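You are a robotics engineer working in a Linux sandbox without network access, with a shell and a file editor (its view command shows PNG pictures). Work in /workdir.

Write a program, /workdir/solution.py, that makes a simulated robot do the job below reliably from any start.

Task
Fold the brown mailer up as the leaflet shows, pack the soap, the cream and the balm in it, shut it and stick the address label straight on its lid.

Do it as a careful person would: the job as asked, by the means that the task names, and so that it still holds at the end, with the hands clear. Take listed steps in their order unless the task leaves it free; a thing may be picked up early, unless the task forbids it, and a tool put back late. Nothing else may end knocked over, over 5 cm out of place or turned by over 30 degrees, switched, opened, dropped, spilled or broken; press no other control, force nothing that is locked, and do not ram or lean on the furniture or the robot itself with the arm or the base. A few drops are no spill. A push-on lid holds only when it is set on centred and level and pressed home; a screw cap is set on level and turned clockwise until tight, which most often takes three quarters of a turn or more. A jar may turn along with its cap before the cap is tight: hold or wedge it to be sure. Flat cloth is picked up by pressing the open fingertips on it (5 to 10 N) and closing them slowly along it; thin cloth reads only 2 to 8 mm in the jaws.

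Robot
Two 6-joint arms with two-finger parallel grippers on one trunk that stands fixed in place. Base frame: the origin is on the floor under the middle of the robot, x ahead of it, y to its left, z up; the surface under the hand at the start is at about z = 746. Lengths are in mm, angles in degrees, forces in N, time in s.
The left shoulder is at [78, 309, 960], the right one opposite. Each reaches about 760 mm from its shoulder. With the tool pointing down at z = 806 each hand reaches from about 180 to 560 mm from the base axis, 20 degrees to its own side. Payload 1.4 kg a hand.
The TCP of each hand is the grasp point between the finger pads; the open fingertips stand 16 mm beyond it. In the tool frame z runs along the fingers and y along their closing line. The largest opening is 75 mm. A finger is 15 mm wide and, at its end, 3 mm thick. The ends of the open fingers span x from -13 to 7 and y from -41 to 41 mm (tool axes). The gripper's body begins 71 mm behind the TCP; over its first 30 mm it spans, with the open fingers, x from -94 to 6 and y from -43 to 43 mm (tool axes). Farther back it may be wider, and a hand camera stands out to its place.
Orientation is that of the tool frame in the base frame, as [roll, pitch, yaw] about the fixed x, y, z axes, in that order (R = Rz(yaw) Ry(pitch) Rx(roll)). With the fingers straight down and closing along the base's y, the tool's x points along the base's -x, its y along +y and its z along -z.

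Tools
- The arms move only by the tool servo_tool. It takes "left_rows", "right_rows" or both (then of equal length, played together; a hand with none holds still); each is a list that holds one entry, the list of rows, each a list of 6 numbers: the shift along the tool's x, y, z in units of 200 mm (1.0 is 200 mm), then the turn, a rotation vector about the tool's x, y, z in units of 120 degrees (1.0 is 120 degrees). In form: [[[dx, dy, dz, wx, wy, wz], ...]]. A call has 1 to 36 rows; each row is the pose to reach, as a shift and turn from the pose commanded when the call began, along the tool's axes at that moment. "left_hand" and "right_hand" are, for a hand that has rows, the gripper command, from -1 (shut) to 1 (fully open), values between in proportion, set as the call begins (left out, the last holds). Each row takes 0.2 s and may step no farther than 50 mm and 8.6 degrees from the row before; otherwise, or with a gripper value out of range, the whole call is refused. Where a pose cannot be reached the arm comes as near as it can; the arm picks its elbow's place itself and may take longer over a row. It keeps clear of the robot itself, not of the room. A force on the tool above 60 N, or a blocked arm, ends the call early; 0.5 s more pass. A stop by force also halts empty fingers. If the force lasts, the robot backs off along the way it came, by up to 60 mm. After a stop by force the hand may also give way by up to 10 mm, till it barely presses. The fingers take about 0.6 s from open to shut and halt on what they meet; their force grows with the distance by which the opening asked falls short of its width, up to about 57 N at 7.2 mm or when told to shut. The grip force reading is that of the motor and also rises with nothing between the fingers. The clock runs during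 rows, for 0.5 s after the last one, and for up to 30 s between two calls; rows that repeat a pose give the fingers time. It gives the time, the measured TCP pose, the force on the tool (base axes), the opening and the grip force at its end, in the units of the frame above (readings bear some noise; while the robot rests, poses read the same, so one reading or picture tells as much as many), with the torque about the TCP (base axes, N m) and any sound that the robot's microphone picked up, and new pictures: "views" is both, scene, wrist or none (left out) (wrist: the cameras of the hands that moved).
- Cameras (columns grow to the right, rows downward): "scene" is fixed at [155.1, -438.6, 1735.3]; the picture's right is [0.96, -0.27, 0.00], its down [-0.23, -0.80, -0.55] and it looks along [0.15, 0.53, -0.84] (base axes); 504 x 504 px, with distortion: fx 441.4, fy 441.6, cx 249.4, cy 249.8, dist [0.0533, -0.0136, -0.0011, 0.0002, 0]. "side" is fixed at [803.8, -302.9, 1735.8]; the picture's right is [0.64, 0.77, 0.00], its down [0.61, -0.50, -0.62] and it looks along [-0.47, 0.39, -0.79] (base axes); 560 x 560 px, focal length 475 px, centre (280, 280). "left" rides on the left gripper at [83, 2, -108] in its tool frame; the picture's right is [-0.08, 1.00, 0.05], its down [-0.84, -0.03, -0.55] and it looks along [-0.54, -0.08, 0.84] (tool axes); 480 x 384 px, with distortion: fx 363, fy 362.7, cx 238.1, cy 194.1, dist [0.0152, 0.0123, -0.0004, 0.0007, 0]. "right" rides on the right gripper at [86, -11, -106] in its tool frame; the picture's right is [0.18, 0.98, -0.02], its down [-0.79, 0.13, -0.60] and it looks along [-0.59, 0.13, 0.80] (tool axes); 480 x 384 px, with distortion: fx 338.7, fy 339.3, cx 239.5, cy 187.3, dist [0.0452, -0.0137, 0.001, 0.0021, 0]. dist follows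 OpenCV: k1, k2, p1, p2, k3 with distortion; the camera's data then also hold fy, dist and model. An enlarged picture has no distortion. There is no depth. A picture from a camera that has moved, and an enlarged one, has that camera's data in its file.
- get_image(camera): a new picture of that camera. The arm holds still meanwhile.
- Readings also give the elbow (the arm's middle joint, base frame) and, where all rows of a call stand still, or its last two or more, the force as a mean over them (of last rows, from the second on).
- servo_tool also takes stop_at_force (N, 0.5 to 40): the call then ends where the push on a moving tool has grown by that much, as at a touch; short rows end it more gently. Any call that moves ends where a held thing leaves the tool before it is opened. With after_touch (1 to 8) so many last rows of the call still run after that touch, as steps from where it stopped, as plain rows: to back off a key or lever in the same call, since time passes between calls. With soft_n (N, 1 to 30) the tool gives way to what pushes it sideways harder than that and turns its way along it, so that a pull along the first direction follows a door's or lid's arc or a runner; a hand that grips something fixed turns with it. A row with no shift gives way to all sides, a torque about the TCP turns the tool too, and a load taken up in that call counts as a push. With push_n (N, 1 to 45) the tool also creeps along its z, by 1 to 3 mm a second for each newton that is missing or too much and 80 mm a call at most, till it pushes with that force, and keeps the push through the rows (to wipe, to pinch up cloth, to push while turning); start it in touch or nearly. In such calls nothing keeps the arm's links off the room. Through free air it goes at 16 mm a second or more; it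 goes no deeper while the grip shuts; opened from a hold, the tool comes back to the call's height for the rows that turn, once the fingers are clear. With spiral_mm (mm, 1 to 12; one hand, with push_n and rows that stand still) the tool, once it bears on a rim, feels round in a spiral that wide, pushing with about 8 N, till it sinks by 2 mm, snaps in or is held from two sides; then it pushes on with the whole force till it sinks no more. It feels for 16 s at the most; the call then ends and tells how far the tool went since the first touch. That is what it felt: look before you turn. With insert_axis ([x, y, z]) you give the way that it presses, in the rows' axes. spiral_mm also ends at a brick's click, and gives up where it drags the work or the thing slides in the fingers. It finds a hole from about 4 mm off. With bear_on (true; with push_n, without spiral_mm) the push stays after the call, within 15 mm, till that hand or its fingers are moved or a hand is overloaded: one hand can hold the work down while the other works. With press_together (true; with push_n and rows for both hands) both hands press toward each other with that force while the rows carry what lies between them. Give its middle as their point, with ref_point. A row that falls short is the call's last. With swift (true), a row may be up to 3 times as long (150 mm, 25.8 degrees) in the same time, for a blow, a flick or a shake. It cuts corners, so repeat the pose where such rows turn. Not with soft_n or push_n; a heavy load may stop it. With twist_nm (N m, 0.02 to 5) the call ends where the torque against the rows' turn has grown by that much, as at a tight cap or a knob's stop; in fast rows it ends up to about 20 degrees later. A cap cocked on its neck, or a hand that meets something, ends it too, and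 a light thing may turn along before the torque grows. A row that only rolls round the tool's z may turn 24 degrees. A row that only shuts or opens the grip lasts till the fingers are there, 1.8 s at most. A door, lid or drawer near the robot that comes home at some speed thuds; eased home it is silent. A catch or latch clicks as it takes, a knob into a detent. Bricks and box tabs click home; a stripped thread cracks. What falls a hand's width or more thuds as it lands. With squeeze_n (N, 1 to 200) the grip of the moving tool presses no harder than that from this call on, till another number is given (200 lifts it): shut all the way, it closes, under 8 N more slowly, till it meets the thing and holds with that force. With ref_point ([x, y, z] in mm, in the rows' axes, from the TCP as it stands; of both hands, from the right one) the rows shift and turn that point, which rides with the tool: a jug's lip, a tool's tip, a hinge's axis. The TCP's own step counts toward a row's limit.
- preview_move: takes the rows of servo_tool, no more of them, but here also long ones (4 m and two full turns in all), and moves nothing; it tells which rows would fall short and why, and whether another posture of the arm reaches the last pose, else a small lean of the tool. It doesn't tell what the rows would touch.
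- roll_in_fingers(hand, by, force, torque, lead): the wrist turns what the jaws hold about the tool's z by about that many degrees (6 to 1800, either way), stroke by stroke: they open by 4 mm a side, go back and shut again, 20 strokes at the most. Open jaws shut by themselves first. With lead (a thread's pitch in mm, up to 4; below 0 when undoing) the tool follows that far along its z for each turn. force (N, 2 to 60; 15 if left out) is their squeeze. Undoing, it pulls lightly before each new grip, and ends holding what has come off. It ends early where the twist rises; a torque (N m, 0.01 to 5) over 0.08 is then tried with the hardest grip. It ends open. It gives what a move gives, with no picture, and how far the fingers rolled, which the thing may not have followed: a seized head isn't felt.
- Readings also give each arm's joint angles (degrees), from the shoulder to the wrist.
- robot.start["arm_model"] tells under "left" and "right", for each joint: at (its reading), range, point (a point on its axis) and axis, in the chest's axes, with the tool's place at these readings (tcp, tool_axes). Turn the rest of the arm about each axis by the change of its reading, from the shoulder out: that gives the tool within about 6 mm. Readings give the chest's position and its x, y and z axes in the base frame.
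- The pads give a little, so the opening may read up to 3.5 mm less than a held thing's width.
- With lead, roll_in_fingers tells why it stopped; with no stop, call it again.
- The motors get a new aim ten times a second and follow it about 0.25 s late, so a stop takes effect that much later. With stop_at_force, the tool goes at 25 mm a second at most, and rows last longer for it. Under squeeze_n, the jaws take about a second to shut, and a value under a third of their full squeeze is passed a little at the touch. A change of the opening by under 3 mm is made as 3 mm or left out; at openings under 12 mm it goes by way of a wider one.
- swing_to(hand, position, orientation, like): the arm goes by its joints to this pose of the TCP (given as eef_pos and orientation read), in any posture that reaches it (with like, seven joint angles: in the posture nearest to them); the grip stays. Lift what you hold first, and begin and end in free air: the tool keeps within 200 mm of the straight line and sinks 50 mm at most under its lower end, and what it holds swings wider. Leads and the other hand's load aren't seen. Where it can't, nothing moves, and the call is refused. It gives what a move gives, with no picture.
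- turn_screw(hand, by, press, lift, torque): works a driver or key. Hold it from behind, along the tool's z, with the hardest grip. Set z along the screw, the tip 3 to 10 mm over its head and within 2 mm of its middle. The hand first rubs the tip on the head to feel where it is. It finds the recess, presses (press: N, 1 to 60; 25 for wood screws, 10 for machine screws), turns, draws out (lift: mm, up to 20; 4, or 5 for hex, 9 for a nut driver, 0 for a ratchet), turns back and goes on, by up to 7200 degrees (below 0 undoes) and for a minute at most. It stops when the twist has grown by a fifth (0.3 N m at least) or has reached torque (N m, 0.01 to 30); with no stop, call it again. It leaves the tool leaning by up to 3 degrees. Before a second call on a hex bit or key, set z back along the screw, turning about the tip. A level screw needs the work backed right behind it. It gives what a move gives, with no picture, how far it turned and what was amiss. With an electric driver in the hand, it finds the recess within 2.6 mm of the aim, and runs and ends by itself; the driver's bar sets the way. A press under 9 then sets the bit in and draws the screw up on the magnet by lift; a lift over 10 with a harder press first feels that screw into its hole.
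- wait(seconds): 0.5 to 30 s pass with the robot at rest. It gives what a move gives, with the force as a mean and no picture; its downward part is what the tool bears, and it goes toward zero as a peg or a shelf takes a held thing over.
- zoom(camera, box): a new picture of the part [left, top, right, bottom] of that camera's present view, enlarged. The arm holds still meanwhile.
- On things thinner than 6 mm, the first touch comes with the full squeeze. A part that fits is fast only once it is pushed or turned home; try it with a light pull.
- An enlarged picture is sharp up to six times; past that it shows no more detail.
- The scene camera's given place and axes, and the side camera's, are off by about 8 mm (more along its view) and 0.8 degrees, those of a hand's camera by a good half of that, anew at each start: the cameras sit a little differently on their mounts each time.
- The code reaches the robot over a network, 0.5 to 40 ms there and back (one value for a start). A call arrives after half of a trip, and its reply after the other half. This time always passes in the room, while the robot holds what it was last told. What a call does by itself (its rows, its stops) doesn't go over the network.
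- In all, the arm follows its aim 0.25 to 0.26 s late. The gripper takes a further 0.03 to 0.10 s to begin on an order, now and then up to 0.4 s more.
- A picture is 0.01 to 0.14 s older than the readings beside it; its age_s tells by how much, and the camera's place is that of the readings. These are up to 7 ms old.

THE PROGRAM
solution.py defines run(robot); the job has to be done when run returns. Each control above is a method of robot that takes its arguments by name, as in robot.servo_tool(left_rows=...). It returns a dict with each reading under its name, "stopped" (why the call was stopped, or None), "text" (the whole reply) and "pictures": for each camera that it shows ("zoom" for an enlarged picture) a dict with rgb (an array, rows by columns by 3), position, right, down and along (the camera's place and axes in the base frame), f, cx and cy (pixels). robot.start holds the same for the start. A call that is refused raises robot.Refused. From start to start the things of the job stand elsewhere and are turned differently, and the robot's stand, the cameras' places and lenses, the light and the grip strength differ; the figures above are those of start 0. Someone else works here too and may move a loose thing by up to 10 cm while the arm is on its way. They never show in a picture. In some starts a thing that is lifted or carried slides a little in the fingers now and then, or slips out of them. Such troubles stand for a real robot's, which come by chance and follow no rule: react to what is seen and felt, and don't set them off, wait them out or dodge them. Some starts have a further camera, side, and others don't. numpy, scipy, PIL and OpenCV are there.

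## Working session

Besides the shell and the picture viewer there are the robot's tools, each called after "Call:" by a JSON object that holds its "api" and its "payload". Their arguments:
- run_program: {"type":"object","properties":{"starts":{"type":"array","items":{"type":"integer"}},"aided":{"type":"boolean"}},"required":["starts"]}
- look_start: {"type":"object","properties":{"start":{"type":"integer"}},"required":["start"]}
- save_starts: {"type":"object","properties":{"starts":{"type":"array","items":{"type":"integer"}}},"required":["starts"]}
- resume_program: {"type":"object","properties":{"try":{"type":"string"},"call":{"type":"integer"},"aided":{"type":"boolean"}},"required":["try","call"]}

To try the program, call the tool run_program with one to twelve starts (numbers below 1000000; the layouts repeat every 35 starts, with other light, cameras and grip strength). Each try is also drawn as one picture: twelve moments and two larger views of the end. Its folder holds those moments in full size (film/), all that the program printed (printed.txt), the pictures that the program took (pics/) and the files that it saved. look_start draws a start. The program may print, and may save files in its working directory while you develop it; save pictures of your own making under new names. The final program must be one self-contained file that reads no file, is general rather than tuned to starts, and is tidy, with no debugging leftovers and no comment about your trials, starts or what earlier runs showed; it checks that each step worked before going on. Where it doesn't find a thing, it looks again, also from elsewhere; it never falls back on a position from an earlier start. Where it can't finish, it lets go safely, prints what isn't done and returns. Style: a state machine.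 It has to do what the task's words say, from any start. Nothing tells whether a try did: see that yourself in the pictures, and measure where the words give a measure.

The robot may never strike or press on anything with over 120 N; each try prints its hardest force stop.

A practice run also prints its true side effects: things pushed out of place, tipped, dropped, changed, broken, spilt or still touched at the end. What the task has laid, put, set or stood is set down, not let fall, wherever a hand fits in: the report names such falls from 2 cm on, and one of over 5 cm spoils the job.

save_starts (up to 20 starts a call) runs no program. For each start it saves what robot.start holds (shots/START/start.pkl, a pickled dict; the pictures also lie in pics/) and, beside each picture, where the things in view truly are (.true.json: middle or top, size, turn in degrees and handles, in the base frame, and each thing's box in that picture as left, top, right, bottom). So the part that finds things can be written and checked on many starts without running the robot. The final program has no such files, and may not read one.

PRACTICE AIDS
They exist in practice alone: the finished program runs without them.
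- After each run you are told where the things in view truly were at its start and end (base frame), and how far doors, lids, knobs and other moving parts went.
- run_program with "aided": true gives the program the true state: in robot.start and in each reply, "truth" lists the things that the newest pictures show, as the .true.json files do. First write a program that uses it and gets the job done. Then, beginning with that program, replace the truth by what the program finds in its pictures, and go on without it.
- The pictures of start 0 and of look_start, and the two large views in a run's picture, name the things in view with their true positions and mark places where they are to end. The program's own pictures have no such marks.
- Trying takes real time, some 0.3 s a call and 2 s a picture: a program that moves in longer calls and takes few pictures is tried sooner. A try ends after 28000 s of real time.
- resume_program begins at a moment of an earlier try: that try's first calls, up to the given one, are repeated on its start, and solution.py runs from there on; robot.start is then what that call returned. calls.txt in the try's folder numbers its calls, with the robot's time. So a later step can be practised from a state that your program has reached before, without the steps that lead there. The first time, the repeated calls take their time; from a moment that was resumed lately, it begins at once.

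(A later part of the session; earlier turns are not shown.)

```bash
cd /workdir && cat src/c_rig.py
```

```text
from b_fit import *  # DEV


# ---------------------------------------------------------------- the arms
# The work frame has the base's axes, with z = 0 on the table top.

TIP = vec(0, 0, 16)
FRICTION = vec(0.15, 0.39, 0.18, 0.14, 0.24, 0.23)
BACKLASH = 0.13
STIFFNESS = vec(78, 78, 74, 14, 14, 11)
# Errors of an arm: joint zeros, joint scales, sag of the wrist, stand, camera mount.
ERROR_MEAN = np.r_[0, 0.6, 0.4, 0, 0, 0, -0.2, 0, -0.4, 0, -0.2, 0, 0.4, 0.1, 0.2, 0.13,
                   0, 0, 0, 0, -0.9, 0, np.zeros(6)]
ERROR_SIGMA = np.r_[1.2, 1.2, 1.2, 2.5, 2.5, 2.5, 0.3, 0.8, 0.6, 0.7, 0.5, 0.2, 0.3, 0.3, 0.1, 0.1,
                    20, 20, 12, 0.4, 0.5, 1.0, 5, 4, 5, 0.4, 0.4, 0.4]
# Half the thickness of the shut fingers along the tool's z.
FINGER_Z, FINGER_HALF = vec(-63, -53, -12, 16), vec(23.3, 23.3, 6.3, 1.9)


class Failure(Exception):
    """A step that cannot be finished."""


def tool_pose(tip, pointing, front):
    """Tool pose with the fingertips at tip, the fingers along pointing and the camera toward front."""
    z = unit(np.asarray(pointing, float))
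    y = unit(np.cross(z, front))
    return tip_pose(tip, np.c_[np.cross(y, z), y, z])


def tip_pose(tip, r):
    return frame(r, np.asarray(tip, float) - r @ TIP)


def shifted(t, d):
    return frame(t[:3, :3], t[:3, 3] + d)


def backed(t, distance):
    return t @ frame(p=(0, 0, -distance))


def reading(reply, hand):
    turn = Rotation.from_euler("xyz", reply[hand + "_orientation"], degrees=True)
    return frame(turn.as_matrix(), reply[hand + "_eef_pos"])


class Arm:
    """One arm: what it reads, what it was last told, and where its tool truly is."""

    def __init__(self, start, hand, table):
        self.hand, self.chain = hand, Chain(start, hand)
        self.stand = frame(p=(0, 0, -table))
        self.errors = ERROR_MEAN.copy()
        self.aim = reading(start, hand)
        self.mount = inv(self.aim) @ View(start["pictures"][hand]).pose
        self.way, self.push = np.zeros(6), np.zeros(3)
        self.sights, self.outline, self.tint, self.load = [], None, None, []
        self.q, self.slack = self.chain.at, 0.0
        self.read(start)
        self.wanted = self.q

    def read(self, reply):
        seed = np.array(reply[self.hand + "_joint angles"], float)[JOINTS]
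        q = self.chain.solve(reading(reply, self.hand), seed)[0]
        self.slack = np.clip(self.slack + (q[0] - self.q[0]) / BACKLASH, -1, 1)
        self.q = q
        self.opening = reply[self.hand + "_grip_width"]
        self.force = np.array(reply.get(self.hand + "_mean force", reply[self.hand + "_contact_force"]), float)

    def true_pose(self, q, slack, errors=None):
        e = self.errors if errors is None else errors
        tool, points, axes = self.chain.links(q)
        load = (np.cross(apply(tool, vec(-44, 0, -115)) - points[3:5], -0.011 * EZ) * axes[3:5]).sum(1)
        dq = e[:6] + e[6:12] * (q - vec(20, 50, 70, 45, 90, 0)) / 100
        dq[0] -= BACKLASH * slack
        dq[3:5] += e[12:14] * load + e[14:16] * np.tanh(load / 0.1)
        return self.foot(e) @ self.chain.links(q + dq)[0]

    def foot(self, errors):
        """The robot's base frame in the work frame, as this arm finds it."""
        root = self.chain.points[0]
        return self.stand @ frame(rotvec(errors[19:22]), errors[16:19] + root) @ frame(p=-root)

    @property
    def pose(self):
        return self.true_pose(self.q, self.slack)

    @property
    def tip(self):
        return apply(self.pose, TIP)

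    @property
    def goal(self):
        return self.true_pose(self.wanted, self.way[0])

    def eye(self, errors=None):
        e = self.errors if errors is None else errors
        return self.mount @ frame(rotvec(e[25:28]), e[22:25])

    def posture(self, poses):
        """Nearly exact joint readings for many true tool poses, and the places of the arm's joints."""
        foot = self.foot(self.errors)
        q, joints = self.chain.posture(inv(foot) @ np.asarray(poses))
        return q - self.errors[:6], apply(foot, joints)

    def poses(self, postures):
        return self.foot(self.errors) @ self.chain.links(postures + self.errors[:6])[0]

    def lead(self, q, push):
        """How far the joints' commands have to lie ahead for the fingertips to exert this push."""
        tool, points, axes = self.chain.links(q)
        tip = tool[..., None, :3, :3] @ TIP + tool[..., None, :3, 3]
        return np.degrees(np.cross(axes, tip - points) @ push / 1000 / STIFFNESS)

    def lag(self, pose=None):
        """The further push that would bring the fingertips to where they are wanted."""
        leads = np.stack([self.lead(self.q, axis) for axis in np.eye(3)], 1)
        wanted = self.wanted if pose is None else self.joints(pose, self.slack)
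        return np.linalg.lstsq(leads / FRICTION[:, None], (wanted - self.q) / FRICTION, rcond=None)[0]

    def joints(self, pose, slack=0.0):
        exact = self.posture(pose)[0]
        if exact[2] < -50:
            return exact
        q = np.clip(exact, self.chain.low, self.chain.high)
        for _ in range(2):
            q = q + wrap(exact - self.posture(self.true_pose(q, slack))[0])
        return q

    def relaxed(self, pose, margin):
        """The pose, turned about the fingertips as far as it takes to keep the joints off their ends."""
        for _ in range(8):
            q = self.joints(pose)
            if self.chain.margin(q) >= margin:
                break
            inside = np.clip(q, self.chain.low + margin + 1, self.chain.high - margin - 1)
            tip, turn = apply(pose, TIP), self.true_pose(q + 0.6 * (inside - q), 0.0)[:3, :3]
            too_far = q[2] < -50
            pose = tip_pose(tip, rot(unit(np.cross(EZ, self.chain.points[0] - tip)), 4) @ pose[:3, :3] if too_far else turn)
        return pose

    def rows(self, path, pushes):
        """Rows for true tool poses, led so that the soft joints overcome their friction and exert the pushes."""
        aims = [self.aim]
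        for pose, push in zip(path, pushes):
            q = self.joints(pose, self.way[0])
            if -25 < self.chain.margin(q) < 1 or q[2] < -50:
                q = self.joints(self.relaxed(pose, 1), self.way[0])
            if self.chain.margin(q) < -3:
                raise Failure(f"the {self.hand} hand cannot reach its next pose")
            way = np.clip(self.way + (q - self.wanted) / 0.12, -1, 1)
            q[0] += BACKLASH * (way[0] - self.way[0])
            self.wanted, self.way = q, way
            self.push = np.array(push, float)
            lead = FRICTION * way + self.lead(q, self.push)
            aim = self.chain.links(np.clip(q + lead, self.chain.low + 1, self.chain.high - 1))[0]
            step = gap(aims[-1], aim)
            excess = max(np.linalg.norm(step[:3]) / 49.5, np.linalg.norm(step[3:]) / 8.5)
            aims.append(aim if excess <= 1 else blend(aims[-1], aim, 1 / excess))
        back, self.aim = inv(aims.pop(0)), aims[-1]
        return [[float(v) for v in np.r_[d[:3, 3] / 200, logrot(d[:3, :3]) / 120]] for d in (back @ a for a in aims)]

    def restart(self):
        self.aim, self.wanted, self.way = self.chain.links(self.q)[0], self.q, np.zeros(6)
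        self.push = np.zeros(3)

    def view(self, picture):
        """The hand camera's picture, with its true pose and with the fingers masked."""
        view = View(picture)
        view.pose = self.pose @ self.eye()
        for s in (1, -1):
            for rim in ([(7, 16), (-7, 16), (7, -12), (-34, -12)], [(7, -12), (-34, -12), (7, -66), (-96, -50)]):
                corners = [(x, s * (self.opening / 2 + k * np.interp(z - 13 * (z < -20), FINGER_Z, FINGER_HALF)), z)
                           for x, z in rim for k in (0, 1)] + [(7, s * (self.opening / 2 + 23.3), -53)] * (rim[0][1] < 0)
                hull = cv2.convexHull(np.round(view.project(np.array(corners), self.eye())).astype(np.int32))
                cv2.fillConvexPoly(view.free, hull, 0)
        body = [(x, y, z) for x in (7, -96) for y in (-62, 62) for z in (-60, -80)]
        cv2.fillConvexPoly(view.free, cv2.convexHull(view.project(np.array(body), self.eye()).astype(np.int32)), 0)
        view.free = cv2.erode(view.free, np.ones((7, 7) if self.outline else (31, 31)))
        return view

    def trace_fingers(self, views):
        """Find the outline of the shut fingers in pictures with different backgrounds."""
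        view = views[0]
        light = cv2.GaussianBlur(np.median([v.layers[..., 0] for v in views], axis=0), (0, 0), 0.8)
        z = np.r_[np.arange(12, -10, -2.0), np.arange(-16, -48, -3.0)]
        half = np.interp(z, FINGER_Z, FINGER_HALF)
        places = np.vstack([np.c_[0 * z + 6.3, s * half, z] for s in (1, -1)] + [[6.1, 0, 15.6]] * 6)
        outward = np.vstack([np.tile(s * EY, (len(z), 1)) for s in (1, -1)] + [unit(EX + EZ)] * 6)
        px = view.project(places, self.mount)
        across = unit(view.project(places + outward, self.mount) - px)
        shifts = np.stack(np.meshgrid(np.arange(-30, 31), np.arange(-30, 31)), -1).reshape(-1, 1, 2)
        contrast = sample(light, px + shifts + 2 * across) - sample(light, px + shifts - 2 * across)
        px = px + shifts[np.argmax(contrast.sum(1))]
        offsets = np.arange(-9, 9.1, 0.5)
        rise = np.gradient(np.exp(sample(light, px[:, None] + offsets[:, None] * across[:, None])), axis=1)
        offset, _ = peaks(offsets, rise / rise.max(), 8)
        self.outline = (view, places, across, px + offset[:, None] * across)

    def calibrate(self):
        """Fit the arm's errors to the camera poses that were measured against the blank."""
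        def residual(e):
            parts = [root @ gap(seen, inv(place) @ self.true_pose(q, slack, e) @ self.eye(e))
                     for q, slack, place, seen, root in self.sights]
            if self.outline:
                view, places, across, found = self.outline
                parts.append(((view.project(places, self.eye(e)) - found) * across).sum(1) / 3)
            return np.concatenate(parts + [(e - ERROR_MEAN) / ERROR_SIGMA])

        count = 6 * len(self.sights)
        for _ in range(2):
            r = residual(self.errors)
            jac = np.stack([(residual(self.errors + d) - r) / 0.01 for d in 0.01 * np.eye(len(ERROR_MEAN))], 1)
            w = np.ones(len(r))
            for _ in range(8):
                step = -np.linalg.solve(jac.T @ (jac * w[:, None]), jac.T @ (w * r))
                misfit = ((r + jac @ step)[:count].reshape(-1, 6) ** 2).mean(1)
                w[:count] = np.repeat(1 / (1 + misfit / 3), 6)
            self.errors = self.errors + step
        return misfit


def steps_between(a, b, shift, turn):
    d = gap(a, b)
    return max(1, math.ceil(np.linalg.norm(d[:3]) / shift), math.ceil(np.linalg.norm(d[3:]) / turn))


def through(start, poses, speed):
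    """Row poses along straight lines through the given poses, at about speed mm/s."""
    path = []
    for a, b in zip([start] + list(poses), poses):
        n = steps_between(a, b, min(0.2 * speed, 42), 7.0)
        at_tip = frame(p=TIP)
        path += [blend(a @ at_tip, b @ at_tip, (i + 1) / n) @ inv(at_tip) for i in range(n)]
    return path


class Rig:
    """Both arms and the cameras, moved and read in the work frame."""

    def __init__(self, robot):
        self.robot = robot
        start = robot.start
        self.table = start["chest position"][2] - 210
        self.arms = {h: Arm(start, h, self.table) for h in HANDS}
        self.fixed = {c: View(p) for c, p in start["pictures"].items() if c not in HANDS}
        for view in self.fixed.values():
            view.pose = shifted(view.pose, -self.table * EZ)
        self.heard = ""

    def call(self, tool, **args):
        reply = getattr(self.robot, tool)(**args)
        if "left_eef_pos" in reply:
            for arm in self.arms.values():
                arm.read(reply)
        self.heard += " ".join(str(v) for k, v in reply.items() if "sound" in k or "heard" in k)
        trace(self, tool, args, reply)  # TRACE
        return reply

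    def play(self, paths, grips=None, pushes=None, **options):
        """Run row poses for one or both hands, with a push of the fingertips for each row."""
        count = max(len(p) for p in paths.values())
        paths = {h: p + p[-1:] * (count - len(p)) for h, p in paths.items()}
        pushes = {h: list((pushes or {}).get(h, [np.zeros(3)])) for h in paths}
        pushes = {h: p + p[-1:] * (count - len(p)) for h, p in pushes.items()}
        first, shortfalls = 0, 0
        for _ in range(count // 36 + 6):
            part = slice(first, min(first + 36, count))
            args = {h + "_rows": [self.arms[h].rows(p[part], pushes[h][part])] for h, p in paths.items()}
            for h, width in (grips or {}).items():
                args[h + "_hand"] = float(np.clip(width / 37.5 - 1, -1, 1))
            reply = self.call("servo_tool", **args, **options)
            stopped = reply["stopped"] or ""
            short = "".join(str(text) for key, text in reply.items() if "out of reach" in key)
            for h in paths if stopped else ():
                self.arms[h].restart()
            for h in (h for h in HANDS if stopped and h not in paths):
                # A stop commands both hands to where they are, so the idle one has to take up its push again.
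                goal, push = self.arms[h].goal, self.arms[h].push
                self.arms[h].restart()
                if push.any():
                    self.call("servo_tool", **{h + "_rows": [self.arms[h].rows([goal] * 3, [push] * 3)]})
            # Card that springs away from the fingers counts as lost; whoever carries checks the grip.
            blocked = stopped and "left the tool" not in stopped
            for h in paths if blocked or short else ():
                self.settle(h, reply)
            shortfalls += bool(short)
            if blocked or shortfalls > 1:
                break
            if stopped or short:
                row = re.search(r"row (\d+)", stopped or short)
                first = min(first + int(row[1]), part.stop) - 1 if row else part.stop - 1
                continue
            for h in paths:
                if abs(self.arms[h].way[0]) == 1:
                    self.arms[h].slack = self.arms[h].way[0]
            first = part.stop
            if first == count:
                return
        raise Failure(f"a move of the {' and '.join(paths)} hand ended early")

    def settle(self, hand, reply):
        """After a call that ended early, command the hand to where it is."""
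        self.arms[hand].restart()
        try:
            self.call("swing_to", hand=hand, position=list(reply[hand + "_eef_pos"]),
                      orientation=list(reply[hand + "_orientation"]))
        except self.robot.Refused:
            pass

    def line(self, hand, poses, speed=100, grip=None, push=(0, 0, 0), **options):
        path = through(self.arms[hand].goal, poses, speed)
        self.play({hand: path}, None if grip is None else {hand: grip}, {hand: [vec(*push)]}, **options)

    def press(self, hand, push, rows=3):
        arm = self.arms[hand]
        self.play({hand: [arm.goal] * rows}, None, {hand: np.linspace(arm.push, push, rows + 1)[1:]})

    def grip(self, hand, width, rows=3, **options):
        self.play({hand: [self.arms[hand].goal] * rows}, {hand: width}, **options)

    def sweep(self, hand, a, b):
        """Row poses from a to b: the fingertips go straight while the wrist turns the way its joints allow."""
        arm = self.arms[hand]
        qa, qb = arm.joints(a), arm.joints(b)
        pa, pb = apply(a, TIP), apply(b, TIP)
        n = steps_between(a, b, 40, 7.0)
        for _ in range(30):
            path = [tip_pose(pa + s * (pb - pa), arm.true_pose(qa + s * (qb - qa), 0.0)[:3, :3])
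                    for s in np.arange(1, n + 1) / n]
            if arm.chain.margin(arm.posture(path)[0]).min() < 1:
                path = [arm.true_pose(qa + s * (qb - qa), 0.0) for s in np.arange(1, n + 1) / n]
            if all(steps_between(p, q, 44, 7.6) == 1 for p, q in zip([a] + path, path)):
                break
            n += 1 + n // 10
        return path

    def picture(self, camera):
        picture = self.call("get_image", camera=camera)["pictures"][camera]
        if camera in HANDS:
            return self.arms[camera].view(picture)
        view = View(picture)
        view.pose = self.fixed[camera].pose
        return view

    def close_up(self, camera, points):
        """An enlarged picture from a fixed camera that takes in these points."""
        whole = self.fixed[camera]
        px = whole.project(points, whole.pose)
        size = np.array(whole.rgb.shape[1::-1])
        half = np.clip(0.5 * np.ptp(px, axis=0).max() + 6, size.min() / 12, size.min() / 2)
        middle = np.clip(0.5 * (px.min(0) + px.max(0)), half, size - half)
        box = [int(round(v)) for v in np.r_[middle - half, middle + half]]
        view = View(self.call("zoom", camera=camera, box=box)["pictures"]["zoom"])
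        view.pose = whole.pose
        return view
```

```bash
cd /workdir && cat src/e_survey.py
```

```text
from d_plan import *  # DEV


# ---------------------------------------------------------------- the bench

def other(hand):
    return HANDS[1 - HANDS.index(hand)]


class Bench:
    """What is known of the table, and the moves that any step may use."""

    def __init__(self, robot):
        self.rig = Rig(robot)
        self.arms = self.rig.arms
        self.place = self.seen_place = None
        self.angles, self.seen_angles = dict.fromkeys(PANELS, 0.0), dict.fromkeys(PANELS, 0.0)
        self.walls, self.shaken, self.trusted = [], False, []
        self.obstacles = {}
        self.holds, self.grasp = {}, None
        self.goods, self.packed, self.burdens, self.label = {}, [], {}, None

    def boxes(self):
        """Place and half sizes of all that the hands keep clear of, the robot's own plate included."""
        left, right = (apply(arm.foot(arm.errors), arm.chain.points[0]) for arm in self.arms.values())
        x, y, z = (left + right) / 2
        turn = math.degrees(math.atan2(right[0] - left[0], left[1] - right[1]))
        return [(placed(x, y, turn, z - 74), vec(112, 424, 30)), *self.obstacles.values()]

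    def room(self, hand, poses, opening=0.0):
        """Per pose, the room (mm) to the table, each thing on it, the other arm and the joints' ends.

        The fingertips' room to the mailer is also given by itself, as they may stand astride a wall.
        """
        arm, mate = self.arms[hand], self.arms[other(hand)]
        centres, radii, margin = body_spheres(arm, poses, opening, True)
        theirs, their_radii, _ = body_spheres(mate, mate.pose, mate.opening)
        free = [centres[..., 2]] + [box_distance(centres, place, half) for place, half in self.boxes()]
        if self.place is not None:
            card = card_distance(centres, self.place, self.angles)
            free += [card, card + 100 * (radii > 4)]
        return np.stack([(f - radii).min(-1) for f in free]
                        + [6 * margin, sphere_gap(centres, radii, theirs, their_radii) - 10,
                           plate_gap(arm, arm.posture(poses)[0], opening)], -1)

    def route(self, hand, target, opening):
        """Row poses through free air to the target; it goes over or round what is in the way."""
        arm = self.arms[hand]
        start = arm.goal
        ends = np.minimum(12.0, self.room(hand, [start, target], opening) - 1.5)

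        def spare(poses):
            away = np.array([np.linalg.norm(poses[:, :3, 3] - p[:3, 3], axis=1) for p in (start, target)])
            need = np.minimum(12.0, np.min(ends[:, None] + 0.1 * np.maximum(away - 60, 0)[..., None], 0))
            return (self.room(hand, poses, opening) - need).min(-1)

        for height, back in ((0, 0), (50, 0), (100, 0), (0, 70), (160, 0), (130, 70), (220, 0), (200, 100), (280, 0)):
            exits = [backed(p, back) for p in (start, target)]
            over = [shifted(p, EZ * max(0, height - apply(p, TIP)[2])) for p in exits]
            stops = [start, *(self.within_reach(hand, p) for p in (exits[0], *over, exits[1])), target]
            path = [p for a, b in zip(stops, stops[1:]) if np.abs(gap(a, b)).max() > 0.05
                    for p in self.rig.sweep(hand, a, b)] or [target]
            fine = np.array([blend(a, b, s) for a, b in zip([start] + path, path) for s in (0.25, 0.5, 0.75, 1)])
            if spare(fine).min() >= 0:
                return path
        corners = search_way(*arm.posture([start, target])[0], lambda q: spare(arm.poses(q)) >= 0)
        note("search", hand, corners is not None and len(corners), ends.min(1), ends.argmin(1))  # TRACE
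        if corners is None:
            raise Failure(f"there is no free way for the {hand} hand")
        path = [start]
        for a, b in zip(corners, corners[1:]):
            leg = arm.poses(joint_line(a, b))
            for pose, after in zip(leg, leg[1:]):
                if steps_between(path[-1], after, 40, 7) > 1:
                    path.append(pose)
            path += [leg[-1]] * 2
        return path[1:-2] + [target]

    def within_reach(self, hand, pose):
        arm = self.arms[hand]
        for _ in range(6):
            q = arm.posture(pose)[0]
            if q[2] > 0:
                break
            pose = shifted(pose, 25 * unit((apply(arm.stand, arm.chain.points[0]) - pose[:3, 3]) * vec(1, 1, 0)))
        if arm.chain.margin(q) > 3:
            return pose
        return arm.true_pose(np.clip(q, arm.chain.low + 3, arm.chain.high - 3), 0.0)

    def go(self, hand, target, grip=None, then=(), speed=60):
        """Travel to the target, then on along straight lines through the poses in then."""
        arm = self.arms[hand]
        target = arm.relaxed(target, 2)
        path = self.route(hand, target, max(arm.opening, grip or 0))
        if grip is not None and grip < arm.opening - 6 and self.room(hand, arm.goal, 0).min() < 12:
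            # The fingers may still be astride something: they shut once they are away from it.
            self.rig.play({hand: path})
            path = [target] * 2
        if then:
            path += [target] + through(target, then, speed)
        self.rig.play({hand: path}, None if grip is None else {hand: grip})

    def peer(self, hand, pose):
        """The hand camera's picture from this pose, once the arm has come to rest."""
        self.go(hand, pose, 0, [pose])
        return self.rig.picture(hand)

    def rest_pose(self, hand):
        return self.arms[hand].true_pose(vec(-35, -8, 112, 68, 90, 0), 0.0)

    def park(self, hand):
        self.go(hand, self.rest_pose(hand), 0)

    def make_way(self, hand):
        """The other hand draws back, unless it holds the mailer."""
        mate = other(hand)
        if mate not in self.holds and steps_between(self.arms[mate].goal, self.rest_pose(mate), 20, 10) > 1:
            self.park(mate)

    def find_blank(self):
        """Place the flat blank by the fixed cameras, and those cameras by the blank."""
        found = {}
        for camera in self.rig.fixed:
            view = self.rig.picture(camera)
            ahead = placed(400, 0, 0)
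            place, _ = search_blank(view, inv(ahead) @ view.pose, (200, 300), np.arange(-180, 180, 3), 5)
            place = ahead @ place
            view = self.rig.close_up(camera, apply(place, cut_edges({})[0] * 1.08))
            place = place @ search_blank(view, inv(place) @ view.pose, (24, 24), np.arange(-4, 4.1), 2)[0]
            seen, _, good, share = fit_camera(view, inv(place) @ view.pose, {}, [25, 25, 15, 1, 1, 2],
                                              [6, 4, 3, 2, 1.5, 1.2])
            note("blank", camera, good, share, place[:2, 3])  # TRACE
            if good > 130 and share > 0.35:
                found[camera] = (good, place, seen)
        if not found:
            return False
        self.place = self.seen_place = max(found.values(), key=lambda f: f[0])[1]
        for camera, (_, _, seen) in found.items():
            self.rig.fixed[camera].pose = self.place @ seen
        self.trusted = list(found)
        return True

    def sight_blank(self, hand, view, wide):
        """Measure the hand camera's pose against the flat blank and keep it for the arm's calibration."""
        arm = self.arms[hand]
        pose = inv(self.place) @ view.pose
        if wide:
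            pose = inv(search_blank(view, pose, (70, 70), np.arange(-10.5, 10.6, 1.5), 3)[0]) @ pose
        seen, info, good, share = fit_camera(view, pose, {}, [30, 30, 30, 5, 5, 5], [8, 6, 4, 3, 2, 1.5, 1.2])
        note("sight", hand, good, share, gap(inv(self.place) @ arm.pose, seen @ inv(arm.eye())))  # TRACE
        if good < 60 or share < 0.62:
            return not wide and self.sight_blank(hand, view, True)
        spread = 3 * np.linalg.inv(info + 1e-6 * np.eye(6)) + np.diag([0.3] * 3 + [0.05] * 3) ** 2
        arm.sights.append((arm.q, arm.slack, self.place, seen, np.linalg.cholesky(np.linalg.inv(spread)).T))
        return True

    def calibrate(self, hand):
        """Look at the blank from many sides, to learn where this hand truly is."""
        arm, s = self.arms[hand], SIGN[hand]
        views, arm.sights = [], []
        for x, y, z, heading, tilt, spin in (
                (-20, 90, 190, 0, 0, 180), (0, 110, 140, 90, 20, 120), (30, 130, 100, 90, 10, 75),
                (60, 120, 80, 80, 40, 170), (-30, 150, 80, 90, 50, 215), (-20, 60, 90, 100, 40, 270),
                (-50, 0, 110, 180, 35, 260), (20, -40, 120, 0, 0, 225), (-60, -70, 100, 270, 15, 170),
                (-60, 40, 90, 190, 40, 90), (110, 60, 110, 180, 25, 100), (60, 40, 100, 20, 20, 165),
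                (-80, 80, 75, 0, 15, 190)):
            tip = self.place[:3, 3] + vec(x, s * y, z)
            options = [tip_pose(tip, leaning(s * heading, tilt * k, s * (180 + (spin - 180) * k)))
                       for k in (1, 0.85, 0.7, 0.5, 0.3)] + [tip_pose(tip, leaning(s * 150, 25, s * 170))]
            usable = np.flatnonzero(self.room(hand, options).min(-1) > 20)
            if not len(usable):
                continue
            views.append(self.peer(hand, options[usable[0]]))
            if len(views) in (3, 8):
                arm.trace_fingers(views)
            if self.sight_blank(hand, views[-1], len(arm.sights) < 5):
                misfit = arm.calibrate()
        if len(arm.sights) < 6 or np.median(misfit) > 4:
            raise Failure(f"the {hand} hand's camera does not make out the blank")
        card = apply(self.place, plan_grid((-100, -80), (220, 80), 10, THICK))
        pixels = [(view, view.project(card, view.pose)) for view in views]
        arm.tint = np.median(np.vstack([sample(v.layers, px)[sample(v.free, px) > 0.99] for v, px in pixels]), 0)
        note("calibrated", hand, misfit, arm.errors)  # TRACE
```

```bash
cd /workdir
export OMP_NUM_THREADS=1 && cat > tools/map.py <<'E'
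import sys; sys.path.insert(0,'/workdir/tools')
from data import *
import data
j=job_of('089_start198',-5); print(j.state)
class Done(Exception): pass
res={}
def choose(self,hand,options,stages,mate=True,skip=()):
    st=np.array([self.strain(hand,[p(*o) for _,o in options],a,w,skip,False) for p,a,w in stages]); worst=st.max(0); b=worst.argmin()
    res['v']=(worst[b],options[b][1]); raise Done
J=type(j); J.choose=choose; J.make_way=lambda *a:None
j.obstacles={}; j.holds={}
j.angles.update({'lid':2,'tuck':43,'left wing':93,'right wing':93})
base=dict(j.angles)
tests={'side L':(lambda:j.take_side('left'),{}),'hold_lid':(lambda:j.hold_lid('left'),{}),'shut':(lambda:j.shut_lid('right'),{}),'tuck':(lambda:j.break_tuck('right'),{'tuck':0}),
 'side R':(lambda:j.take_side('right'),{'left wing':0,'right wing':0}),'pinch L':(lambda:j.pinch_wing('left'),{'tuck':0}),'pinch R':(lambda:j.pinch_wing('right'),{'tuck':0})}
for n,(f,ch) in tests.items():
    print(n)
    for x in (390,410,430):
        row=''
        for yaw in (-10,0,10):
            for y in (-40,0,30,60,90):
                j.place=placed(x+6,y+4,yaw); j.angles={**base,**ch}
                try: f()
                except Done: row+='%4.1f'%min(res['v'][0],9)
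            row+='  |'
        print(' ',x,row)
E
python3 tools/map.py; python3 - <<'E'
import glob,json
for s in range(35):
    T={}
    for f in glob.glob(f'/workdir/shots/{s}/pics/*.true.json')+glob.glob(f'/workdir/shots/{s}/*.true.json'):
        d=json.load(open(f))
        for t in (d if isinstance(d,list) else d.get('things',[])): T.setdefault(t['name'],t)
    g=lambda k:[(int(t['centre'][0]),int(t['centre'][1])) for n,t in T.items() if k in n][:1]
    print(s,*g('brown mailer'),*g('address label'),*g('board'),*g('leaflet'),end=' | ' if s%2==0 else '\n')
E
```

```text
('tuck',)
side L
  390  0.6 0.6 0.6 0.6 0.6  | 0.6 0.6 0.6 0.6 0.6  | 0.8 0.8 0.8 0.8 0.8  |
  410  0.6 0.6 0.6 0.6 0.6  | 0.6 0.6 0.6 0.6 0.6  | 0.6 0.6 0.6 0.6 0.6  |
  430  0.6 0.6 0.6 0.6 0.6  | 0.6 0.6 0.6 0.6 0.6  | 0.6 0.6 0.6 0.6 0.6  |
hold_lid
  390  0.7 0.8 0.9 0.9 1.0  | 0.7 0.7 0.7 0.9 1.0  | 1.0 1.0 1.0 4.2 4.2  |
  410  0.7 0.7 0.9 0.9 0.9  | 0.5 0.7 0.7 0.9 0.9  | 0.7 0.7 0.7 0.7 0.7  |
  430  0.7 0.7 0.9 0.9 0.9  | 0.5 0.7 0.7 0.8 0.9  | 0.5 0.5 0.7 0.7 0.7  |
shut
  390  0.0 0.0 0.0 0.0 0.0  | 0.0 0.0 0.0 0.0 0.0  | 0.0 0.0 0.0 0.0 0.0  |
  410  0.0 0.0 0.0 0.0 0.0  | 0.0 0.0 0.0 0.0 0.0  | 0.0 0.0 0.0 0.0 9.0  |
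  430  0.0 0.0 0.0 0.0 0.0  | 0.0 0.0 0.0 0.0 0.0  | 0.4 0.3 0.4 9.0 9.0  |
tuck
  390  0.0 0.0 0.0 0.0 0.0  | 0.0 0.0 0.0 0.0 0.0  | 0.0 0.0 0.0 0.0 0.0  |
  410  0.0 0.0 0.0 0.0 0.0  | 0.0 0.0 0.0 0.0 0.0  | 0.0 0.0 0.0 0.0 0.0  |
  430  0.0 0.0 0.0 0.0 0.0  | 0.0 0.0 0.0 0.0 0.0  | 0.0 0.0 0.0 0.0 0.0  |
side R
  390  0.6 0.6 0.6 0.6 0.6  | 0.1 0.1 0.1 0.1 0.1  | 0.0 0.0 0.0 0.0 0.0  |
  410  0.0 0.0 0.0 0.0 0.0  | 0.0 0.0 0.0 0.0 0.0  | 0.0 0.0 0.0 0.0 0.0  |
  430  0.0 0.0 0.0 0.0 0.0  | 0.0 0.0 0.0 0.0 0.0  | 0.0 0.0 0.0 0.0 0.0  |
pinch L
  390  0.7 0.7 0.8 0.8 4.1  | 0.7 0.7 0.7 0.7 0.8  | 0.7 0.7 0.7 0.7 0.7  |
  410  0.7 0.7 0.8 0.8 4.0  | 0.7 0.7 0.7 0.7 0.8  | 0.7 0.7 0.7 0.7 0.7  |
  430  0.7 0.7 0.8 0.8 4.0  | 0.7 0.7 0.7 0.7 0.8  | 0.7 0.7 0.7 0.7 0.7  |
pinch R
  390  0.7 0.7 0.7 0.7 0.7  | 0.7 0.7 0.7 0.7 0.7  | 0.8 0.7 0.7 0.7 0.7  |
  410  0.7 0.7 0.7 0.7 0.7  | 0.7 0.7 0.7 0.7 0.7  | 0.8 0.7 0.7 0.7 0.7  |
  430  0.7 0.7 0.7 0.7 0.7  | 0.7 0.7 0.7 0.7 0.7  | 0.8 0.7 0.7 0.7 0.7  |Traceback (most recent call last):
  File "<stdin>", line 8, in <module>
  File "<stdin>", line 7, in <lambda>
KeyError: 'centre'
```

```bash
cd /workdir && export OMP_NUM_THREADS=1 && cat > /tmp/t.py <<'E'
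import sys; sys.path.insert(0,'/workdir/tools')
from data import *
j=job_of('089_start198',-5); j.obstacles={}; j.holds={}
j.angles.update({'lid':2,'tuck':118,'left wing':95,'right wing':93}); j.place=placed(418,24,0)
def at(lean,along,depth):
    rim=j.rim('left wing',(LID_AT+along,WING_AT+depth),0); return fork(rim,1,THICK,90,-lean)
for lid in (0,8):
  j.angles['lid']=lid
  for along,depth in ((36,26),(36,34),(44,38),(28,26),(28,30),(20,22)):
    print(lid,along,depth,[ '%d:%.1f/%.1f/%.1f'%(b,j.strain('left',[at(b,along,depth)],j.angles,16,['left wing'],False)[0],j.strain('left',[at(b,along,depth)],j.angles,26,['left wing'],False)[0],j.strain('left',[backed(at(b,along,depth),35)],j.angles,16,['left wing'],False)[0]) for b in (58,66,74,82,90)])
j.angles['lid']=2
draw(j,{'left':at(78,36,26)},j.angles,{'left':26},k=1.0)
E
python3 /tmp/t.py
```

```text
0 36 26 ['58:1.3/1.3/0.0', '66:1.2/1.2/0.0', '74:1.0/1.1/0.0', '82:0.6/0.6/0.6', '90:5.3/5.3/5.6']
0 36 34 ['58:1.6/1.7/0.0', '66:1.0/1.1/0.0', '74:0.5/0.6/0.0', '82:0.7/0.7/0.6', '90:5.4/5.4/5.7']
0 44 38 ['58:1.4/1.6/0.0', '66:0.9/1.0/0.0', '74:0.4/0.5/0.0', '82:0.5/0.5/0.4', '90:5.3/5.3/5.6']
0 28 26 ['58:1.3/1.3/0.0', '66:1.2/1.2/0.0', '74:0.8/0.9/0.0', '82:0.8/0.8/0.8', '90:5.5/5.5/5.8']
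0 28 30 ['58:1.2/1.2/0.0', '66:1.0/1.1/0.0', '74:0.5/0.6/0.0', '82:0.8/0.8/0.8', '90:5.5/5.5/5.8']
0 20 22 ['58:1.5/1.6/0.1', '66:1.1/1.1/0.0', '74:0.8/0.8/0.0', '82:0.9/0.9/0.9', '90:5.6/5.6/5.9']
8 36 26 ['58:1.3/1.3/0.0', '66:1.2/1.2/0.0', '74:1.0/1.1/0.7', '82:5.5/5.5/5.8', '90:7.0/7.0/7.6']
8 36 34 ['58:1.6/1.7/0.0', '66:1.0/1.1/0.0', '74:0.8/0.8/0.7', '82:5.6/5.6/5.8', '90:7.1/7.1/7.7']
8 44 38 ['58:1.4/1.6/0.0', '66:0.9/1.0/0.0', '74:0.7/0.7/0.5', '82:5.5/5.5/5.8', '90:7.1/7.1/7.7']
8 28 26 ['58:1.3/1.3/0.0', '66:1.2/1.2/0.0', '74:0.9/0.9/0.9', '82:5.6/5.6/5.9', '90:7.1/7.1/7.6']
8 28 30 ['58:1.2/1.2/0.0', '66:1.0/1.1/0.0', '74:0.9/0.9/0.9', '82:5.6/5.6/5.9', '90:7.1/7.1/7.7']
8 20 22 ['58:1.5/1.6/0.1', '66:1.1/1.1/0.0', '74:4.0/4.0/4.0', '82:5.6/5.6/6.0', '90:7.1/7.1/7.6']
```

View /workdir/view/d.png

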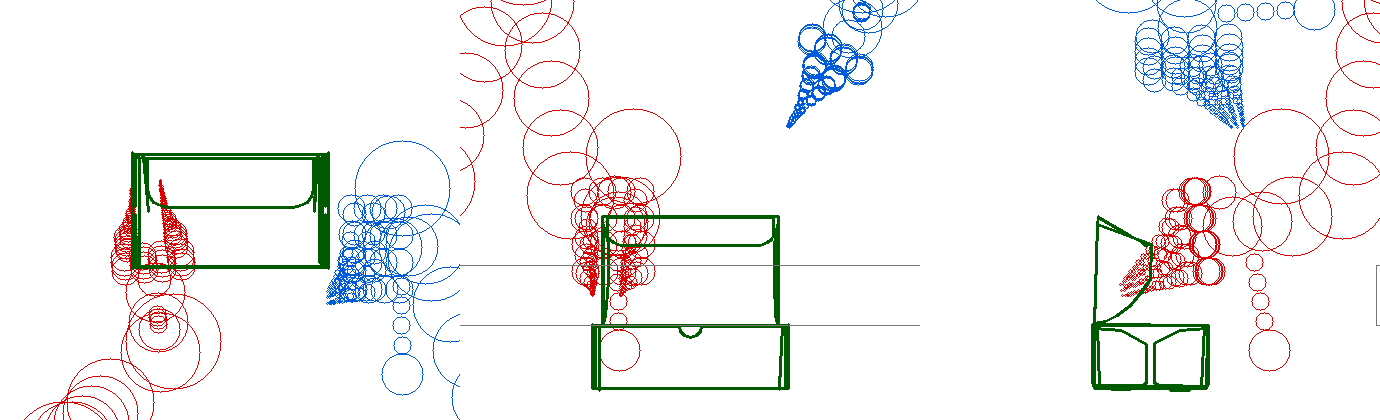

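```bash
cd /workdir && cat tools/ed.py && cat exp/part.py exp/job.py && python3 - <<'E'
import sys; sys.path.insert(0,'/workdir/tools')
from ed import *
# dev log: pictures go to disk
sub('z_dev',"""    job = DEV.get('job')
""","""    job = DEV.get('job')
    if reply.get('pictures') and 'MOCK' not in globals():
        reply = dict(reply); reply['pictures'] = {c: dict(p) for c, p in reply['pictures'].items()}
        with open('rgb.bin', 'ab') as f:
            for p in reply['pictures'].values():
                a = np.asarray(p['rgb'], np.uint8); p['rgb'] = (f.tell(), a.shape); f.write(a.tobytes())
""")
sub('z_dev',"note('wall %.0f cpu %.0f' % (time.time() - t, time.process_time()))","import resource; note('wall %.0f cpu %.0f mem %d' % (time.time() - t, time.process_time(), resource.getrusage(0).ru_maxrss / 1e3))")
sub('z_dev',"    note('== CHECKPOINT', name, tr())\n","    note('== CHECKPOINT', name, tr()); open('notes.txt', 'w').write('\\n'.join(DEV['notes']) + '\\n')\n")
s=open('tools/data.py').read()
s=s.replace("def load(run): return pickle.load(open(glob.glob(f'/workdir/runs/{run}')[0]+'/log.pkl','rb'))","from logs import load")
open('tools/data.py','w').write(s)
open('tools/logs.py','w').write('''import pickle,glob,numpy as np
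def load(run):
    d=glob.glob(f'/workdir/runs/{run}')[0]; L=pickle.load(open(d+'/log.pkl','rb')); raw=None
    for e in L:
        for p in (e['reply'].get('pictures') or {}).values():
            if isinstance(p['rgb'],tuple):
                if raw is None: raw=np.memmap(d+'/rgb.bin',np.uint8,'r')
                o,s=p['rgb']; p['rgb']=raw[o:o+int(np.prod(s))].reshape(s)
    return L
''')
# work frame
sub('e_survey',"""    def sight_blank(self""","""    def recentre(self, hand):
        \"\"\"Shift the work frame, which a distant camera has placed only roughly, onto the base as this arm finds it.\"\"\"
        arm = self.arms[hand]
        shift = -arm.errors[16:19] * vec(1, 1, 0)
        arm.errors[16:19] += shift
        self.place = self.seen_place = shifted(self.place, shift)
        self.obstacles = {name: Block(shifted(b.place, shift), b.half) for name, b in self.obstacles.items()}
        for camera in self.trusted:
            self.rig.fixed[camera].pose = shifted(self.rig.fixed[camera].pose, shift)

    def sight_blank(self""")
sub('n_job',"""        anchor(self)  # TRACE
        x, y = self.place[:2, 3]
        self.nearest = x - 28
""","""        x, y = self.place[:2, 3]
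""")
sub('n_job',"""        self.check_blank()
        self.find_label(""","""        self.check_blank()
        self.recentre("right")
        anchor(self)  # TRACE
        self.nearest = self.place[0, 3] - 28
        self.find_label(""")
sub('n_job',"def box_place(self, room, yaw, low, high, x=385):","def box_place(self, room, yaw, low, high, x=410):")
sub('n_job',"self.box_place(210, 0, 25, 55, 402)","self.box_place(210, 0, 15, 55)")
sub('n_job',"min(self.place[1, 3] + 120, 150)))","min(self.place[1, 3] + 120, 150), 398))")
sub('n_job',"self.box_place(210, 40, -30, 60)","self.box_place(210, 40, -30, 60, 385)")
sub('k_lid','"lid": min(0, 22 - 0.4 * angle)}))','"lid": min(self.angles["lid"], 22 - 0.4 * angle)}))')
sub('k_lid','def pinch_wing(self, hand, end=155)','def pinch_wing(self, hand, end=162)')
sub('n_job','if self.angles[wing] > 84 - self.visits[self.state]','if self.angles[wing] > 93 - 2 * self.visits[self.state]')
E
grep -n "log.pkl" tools/show.py tools/q.py tools/calls.py tools/cal.py tools/roll.py; grep -n "trusted\|\.sights" src/*.py; grep -h "wing pinched\|wing free" runs/089_start*/notes.txt | grep -o "[LR]lid wing=[0-9]*" | awk -F= '$2>80{printf "%s ",$2}'
```

```text
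def sub(f,a,b,n=1):
    f=f if '/' in f else '/workdir/src/'+f+'.py'
    s=open(f).read(); assert a in s,(f,a); open(f,'w').write(s.replace(a,b) if n==0 else s.replace(a,b,n))
def between(f,a,b,new):
    f=f if '/' in f else '/workdir/src/'+f+'.py'
    s=open(f).read(); i=s.index(a); j=s.index(b,i) if b else len(s); open(f,'w').write(s[:i]+new+s[j:])
def main(robot):
    DEV['patience']=2; job=revive(Job,robot)
    DEV['until']={'roll':('swap',) if job.state[-1]=='left' else ('turn',),'prop':('ear',),'back':('ear',),'lid':('peel',),'tuck':('peel',),'reopen':('peel',),'pick':('face',),'align':('prop',)}.get(job.state[0],('x',))
    job.run()
def main(robot):
    DEV['patience']=5; job=revive(Job,robot); job.run()
tools/show.py:9:for e in pickle.load(open(run+'/log.pkl','rb')):
tools/q.py:3:L=pickle.load(open(f'/workdir/runs/{sys.argv[1]}/log.pkl','rb'))
src/c_rig.py:58:        self.sights, self.outline, self.tint, self.load = [], None, None, []
src/c_rig.py:205:                     for q, slack, place, seen, root in self.sights]
src/c_rig.py:211:        count = 6 * len(self.sights)
src/e_survey.py:18:        self.walls, self.shaken, self.trusted = [], False, []
src/e_survey.py:140:        self.trusted = list(found)
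src/e_survey.py:150:        for camera in self.trusted:
src/e_survey.py:164:        arm.sights.append((arm.q, arm.slack, self.place, seen, np.linalg.cholesky(np.linalg.inv(spread)).T))
src/e_survey.py:170:        views, arm.sights = [], []
src/e_survey.py:186:            if self.sight_blank(hand, views[-1], len(arm.sights) < 5):
src/e_survey.py:188:        if len(arm.sights) < 6 or np.median(misfit) > 4:
src/g_sight.py:253:        return [self.sighting(self.rig.close_up(camera, points), HANDS, 1.0) for camera in self.trusted]
152 89 155 90 156 90 156 91 155 90 157 91 156 91 158 92 104 160 93 157 92 160 90 81 158 87 103 155 90 156 91 156 91 81 158 92 151 88 153 89 
```

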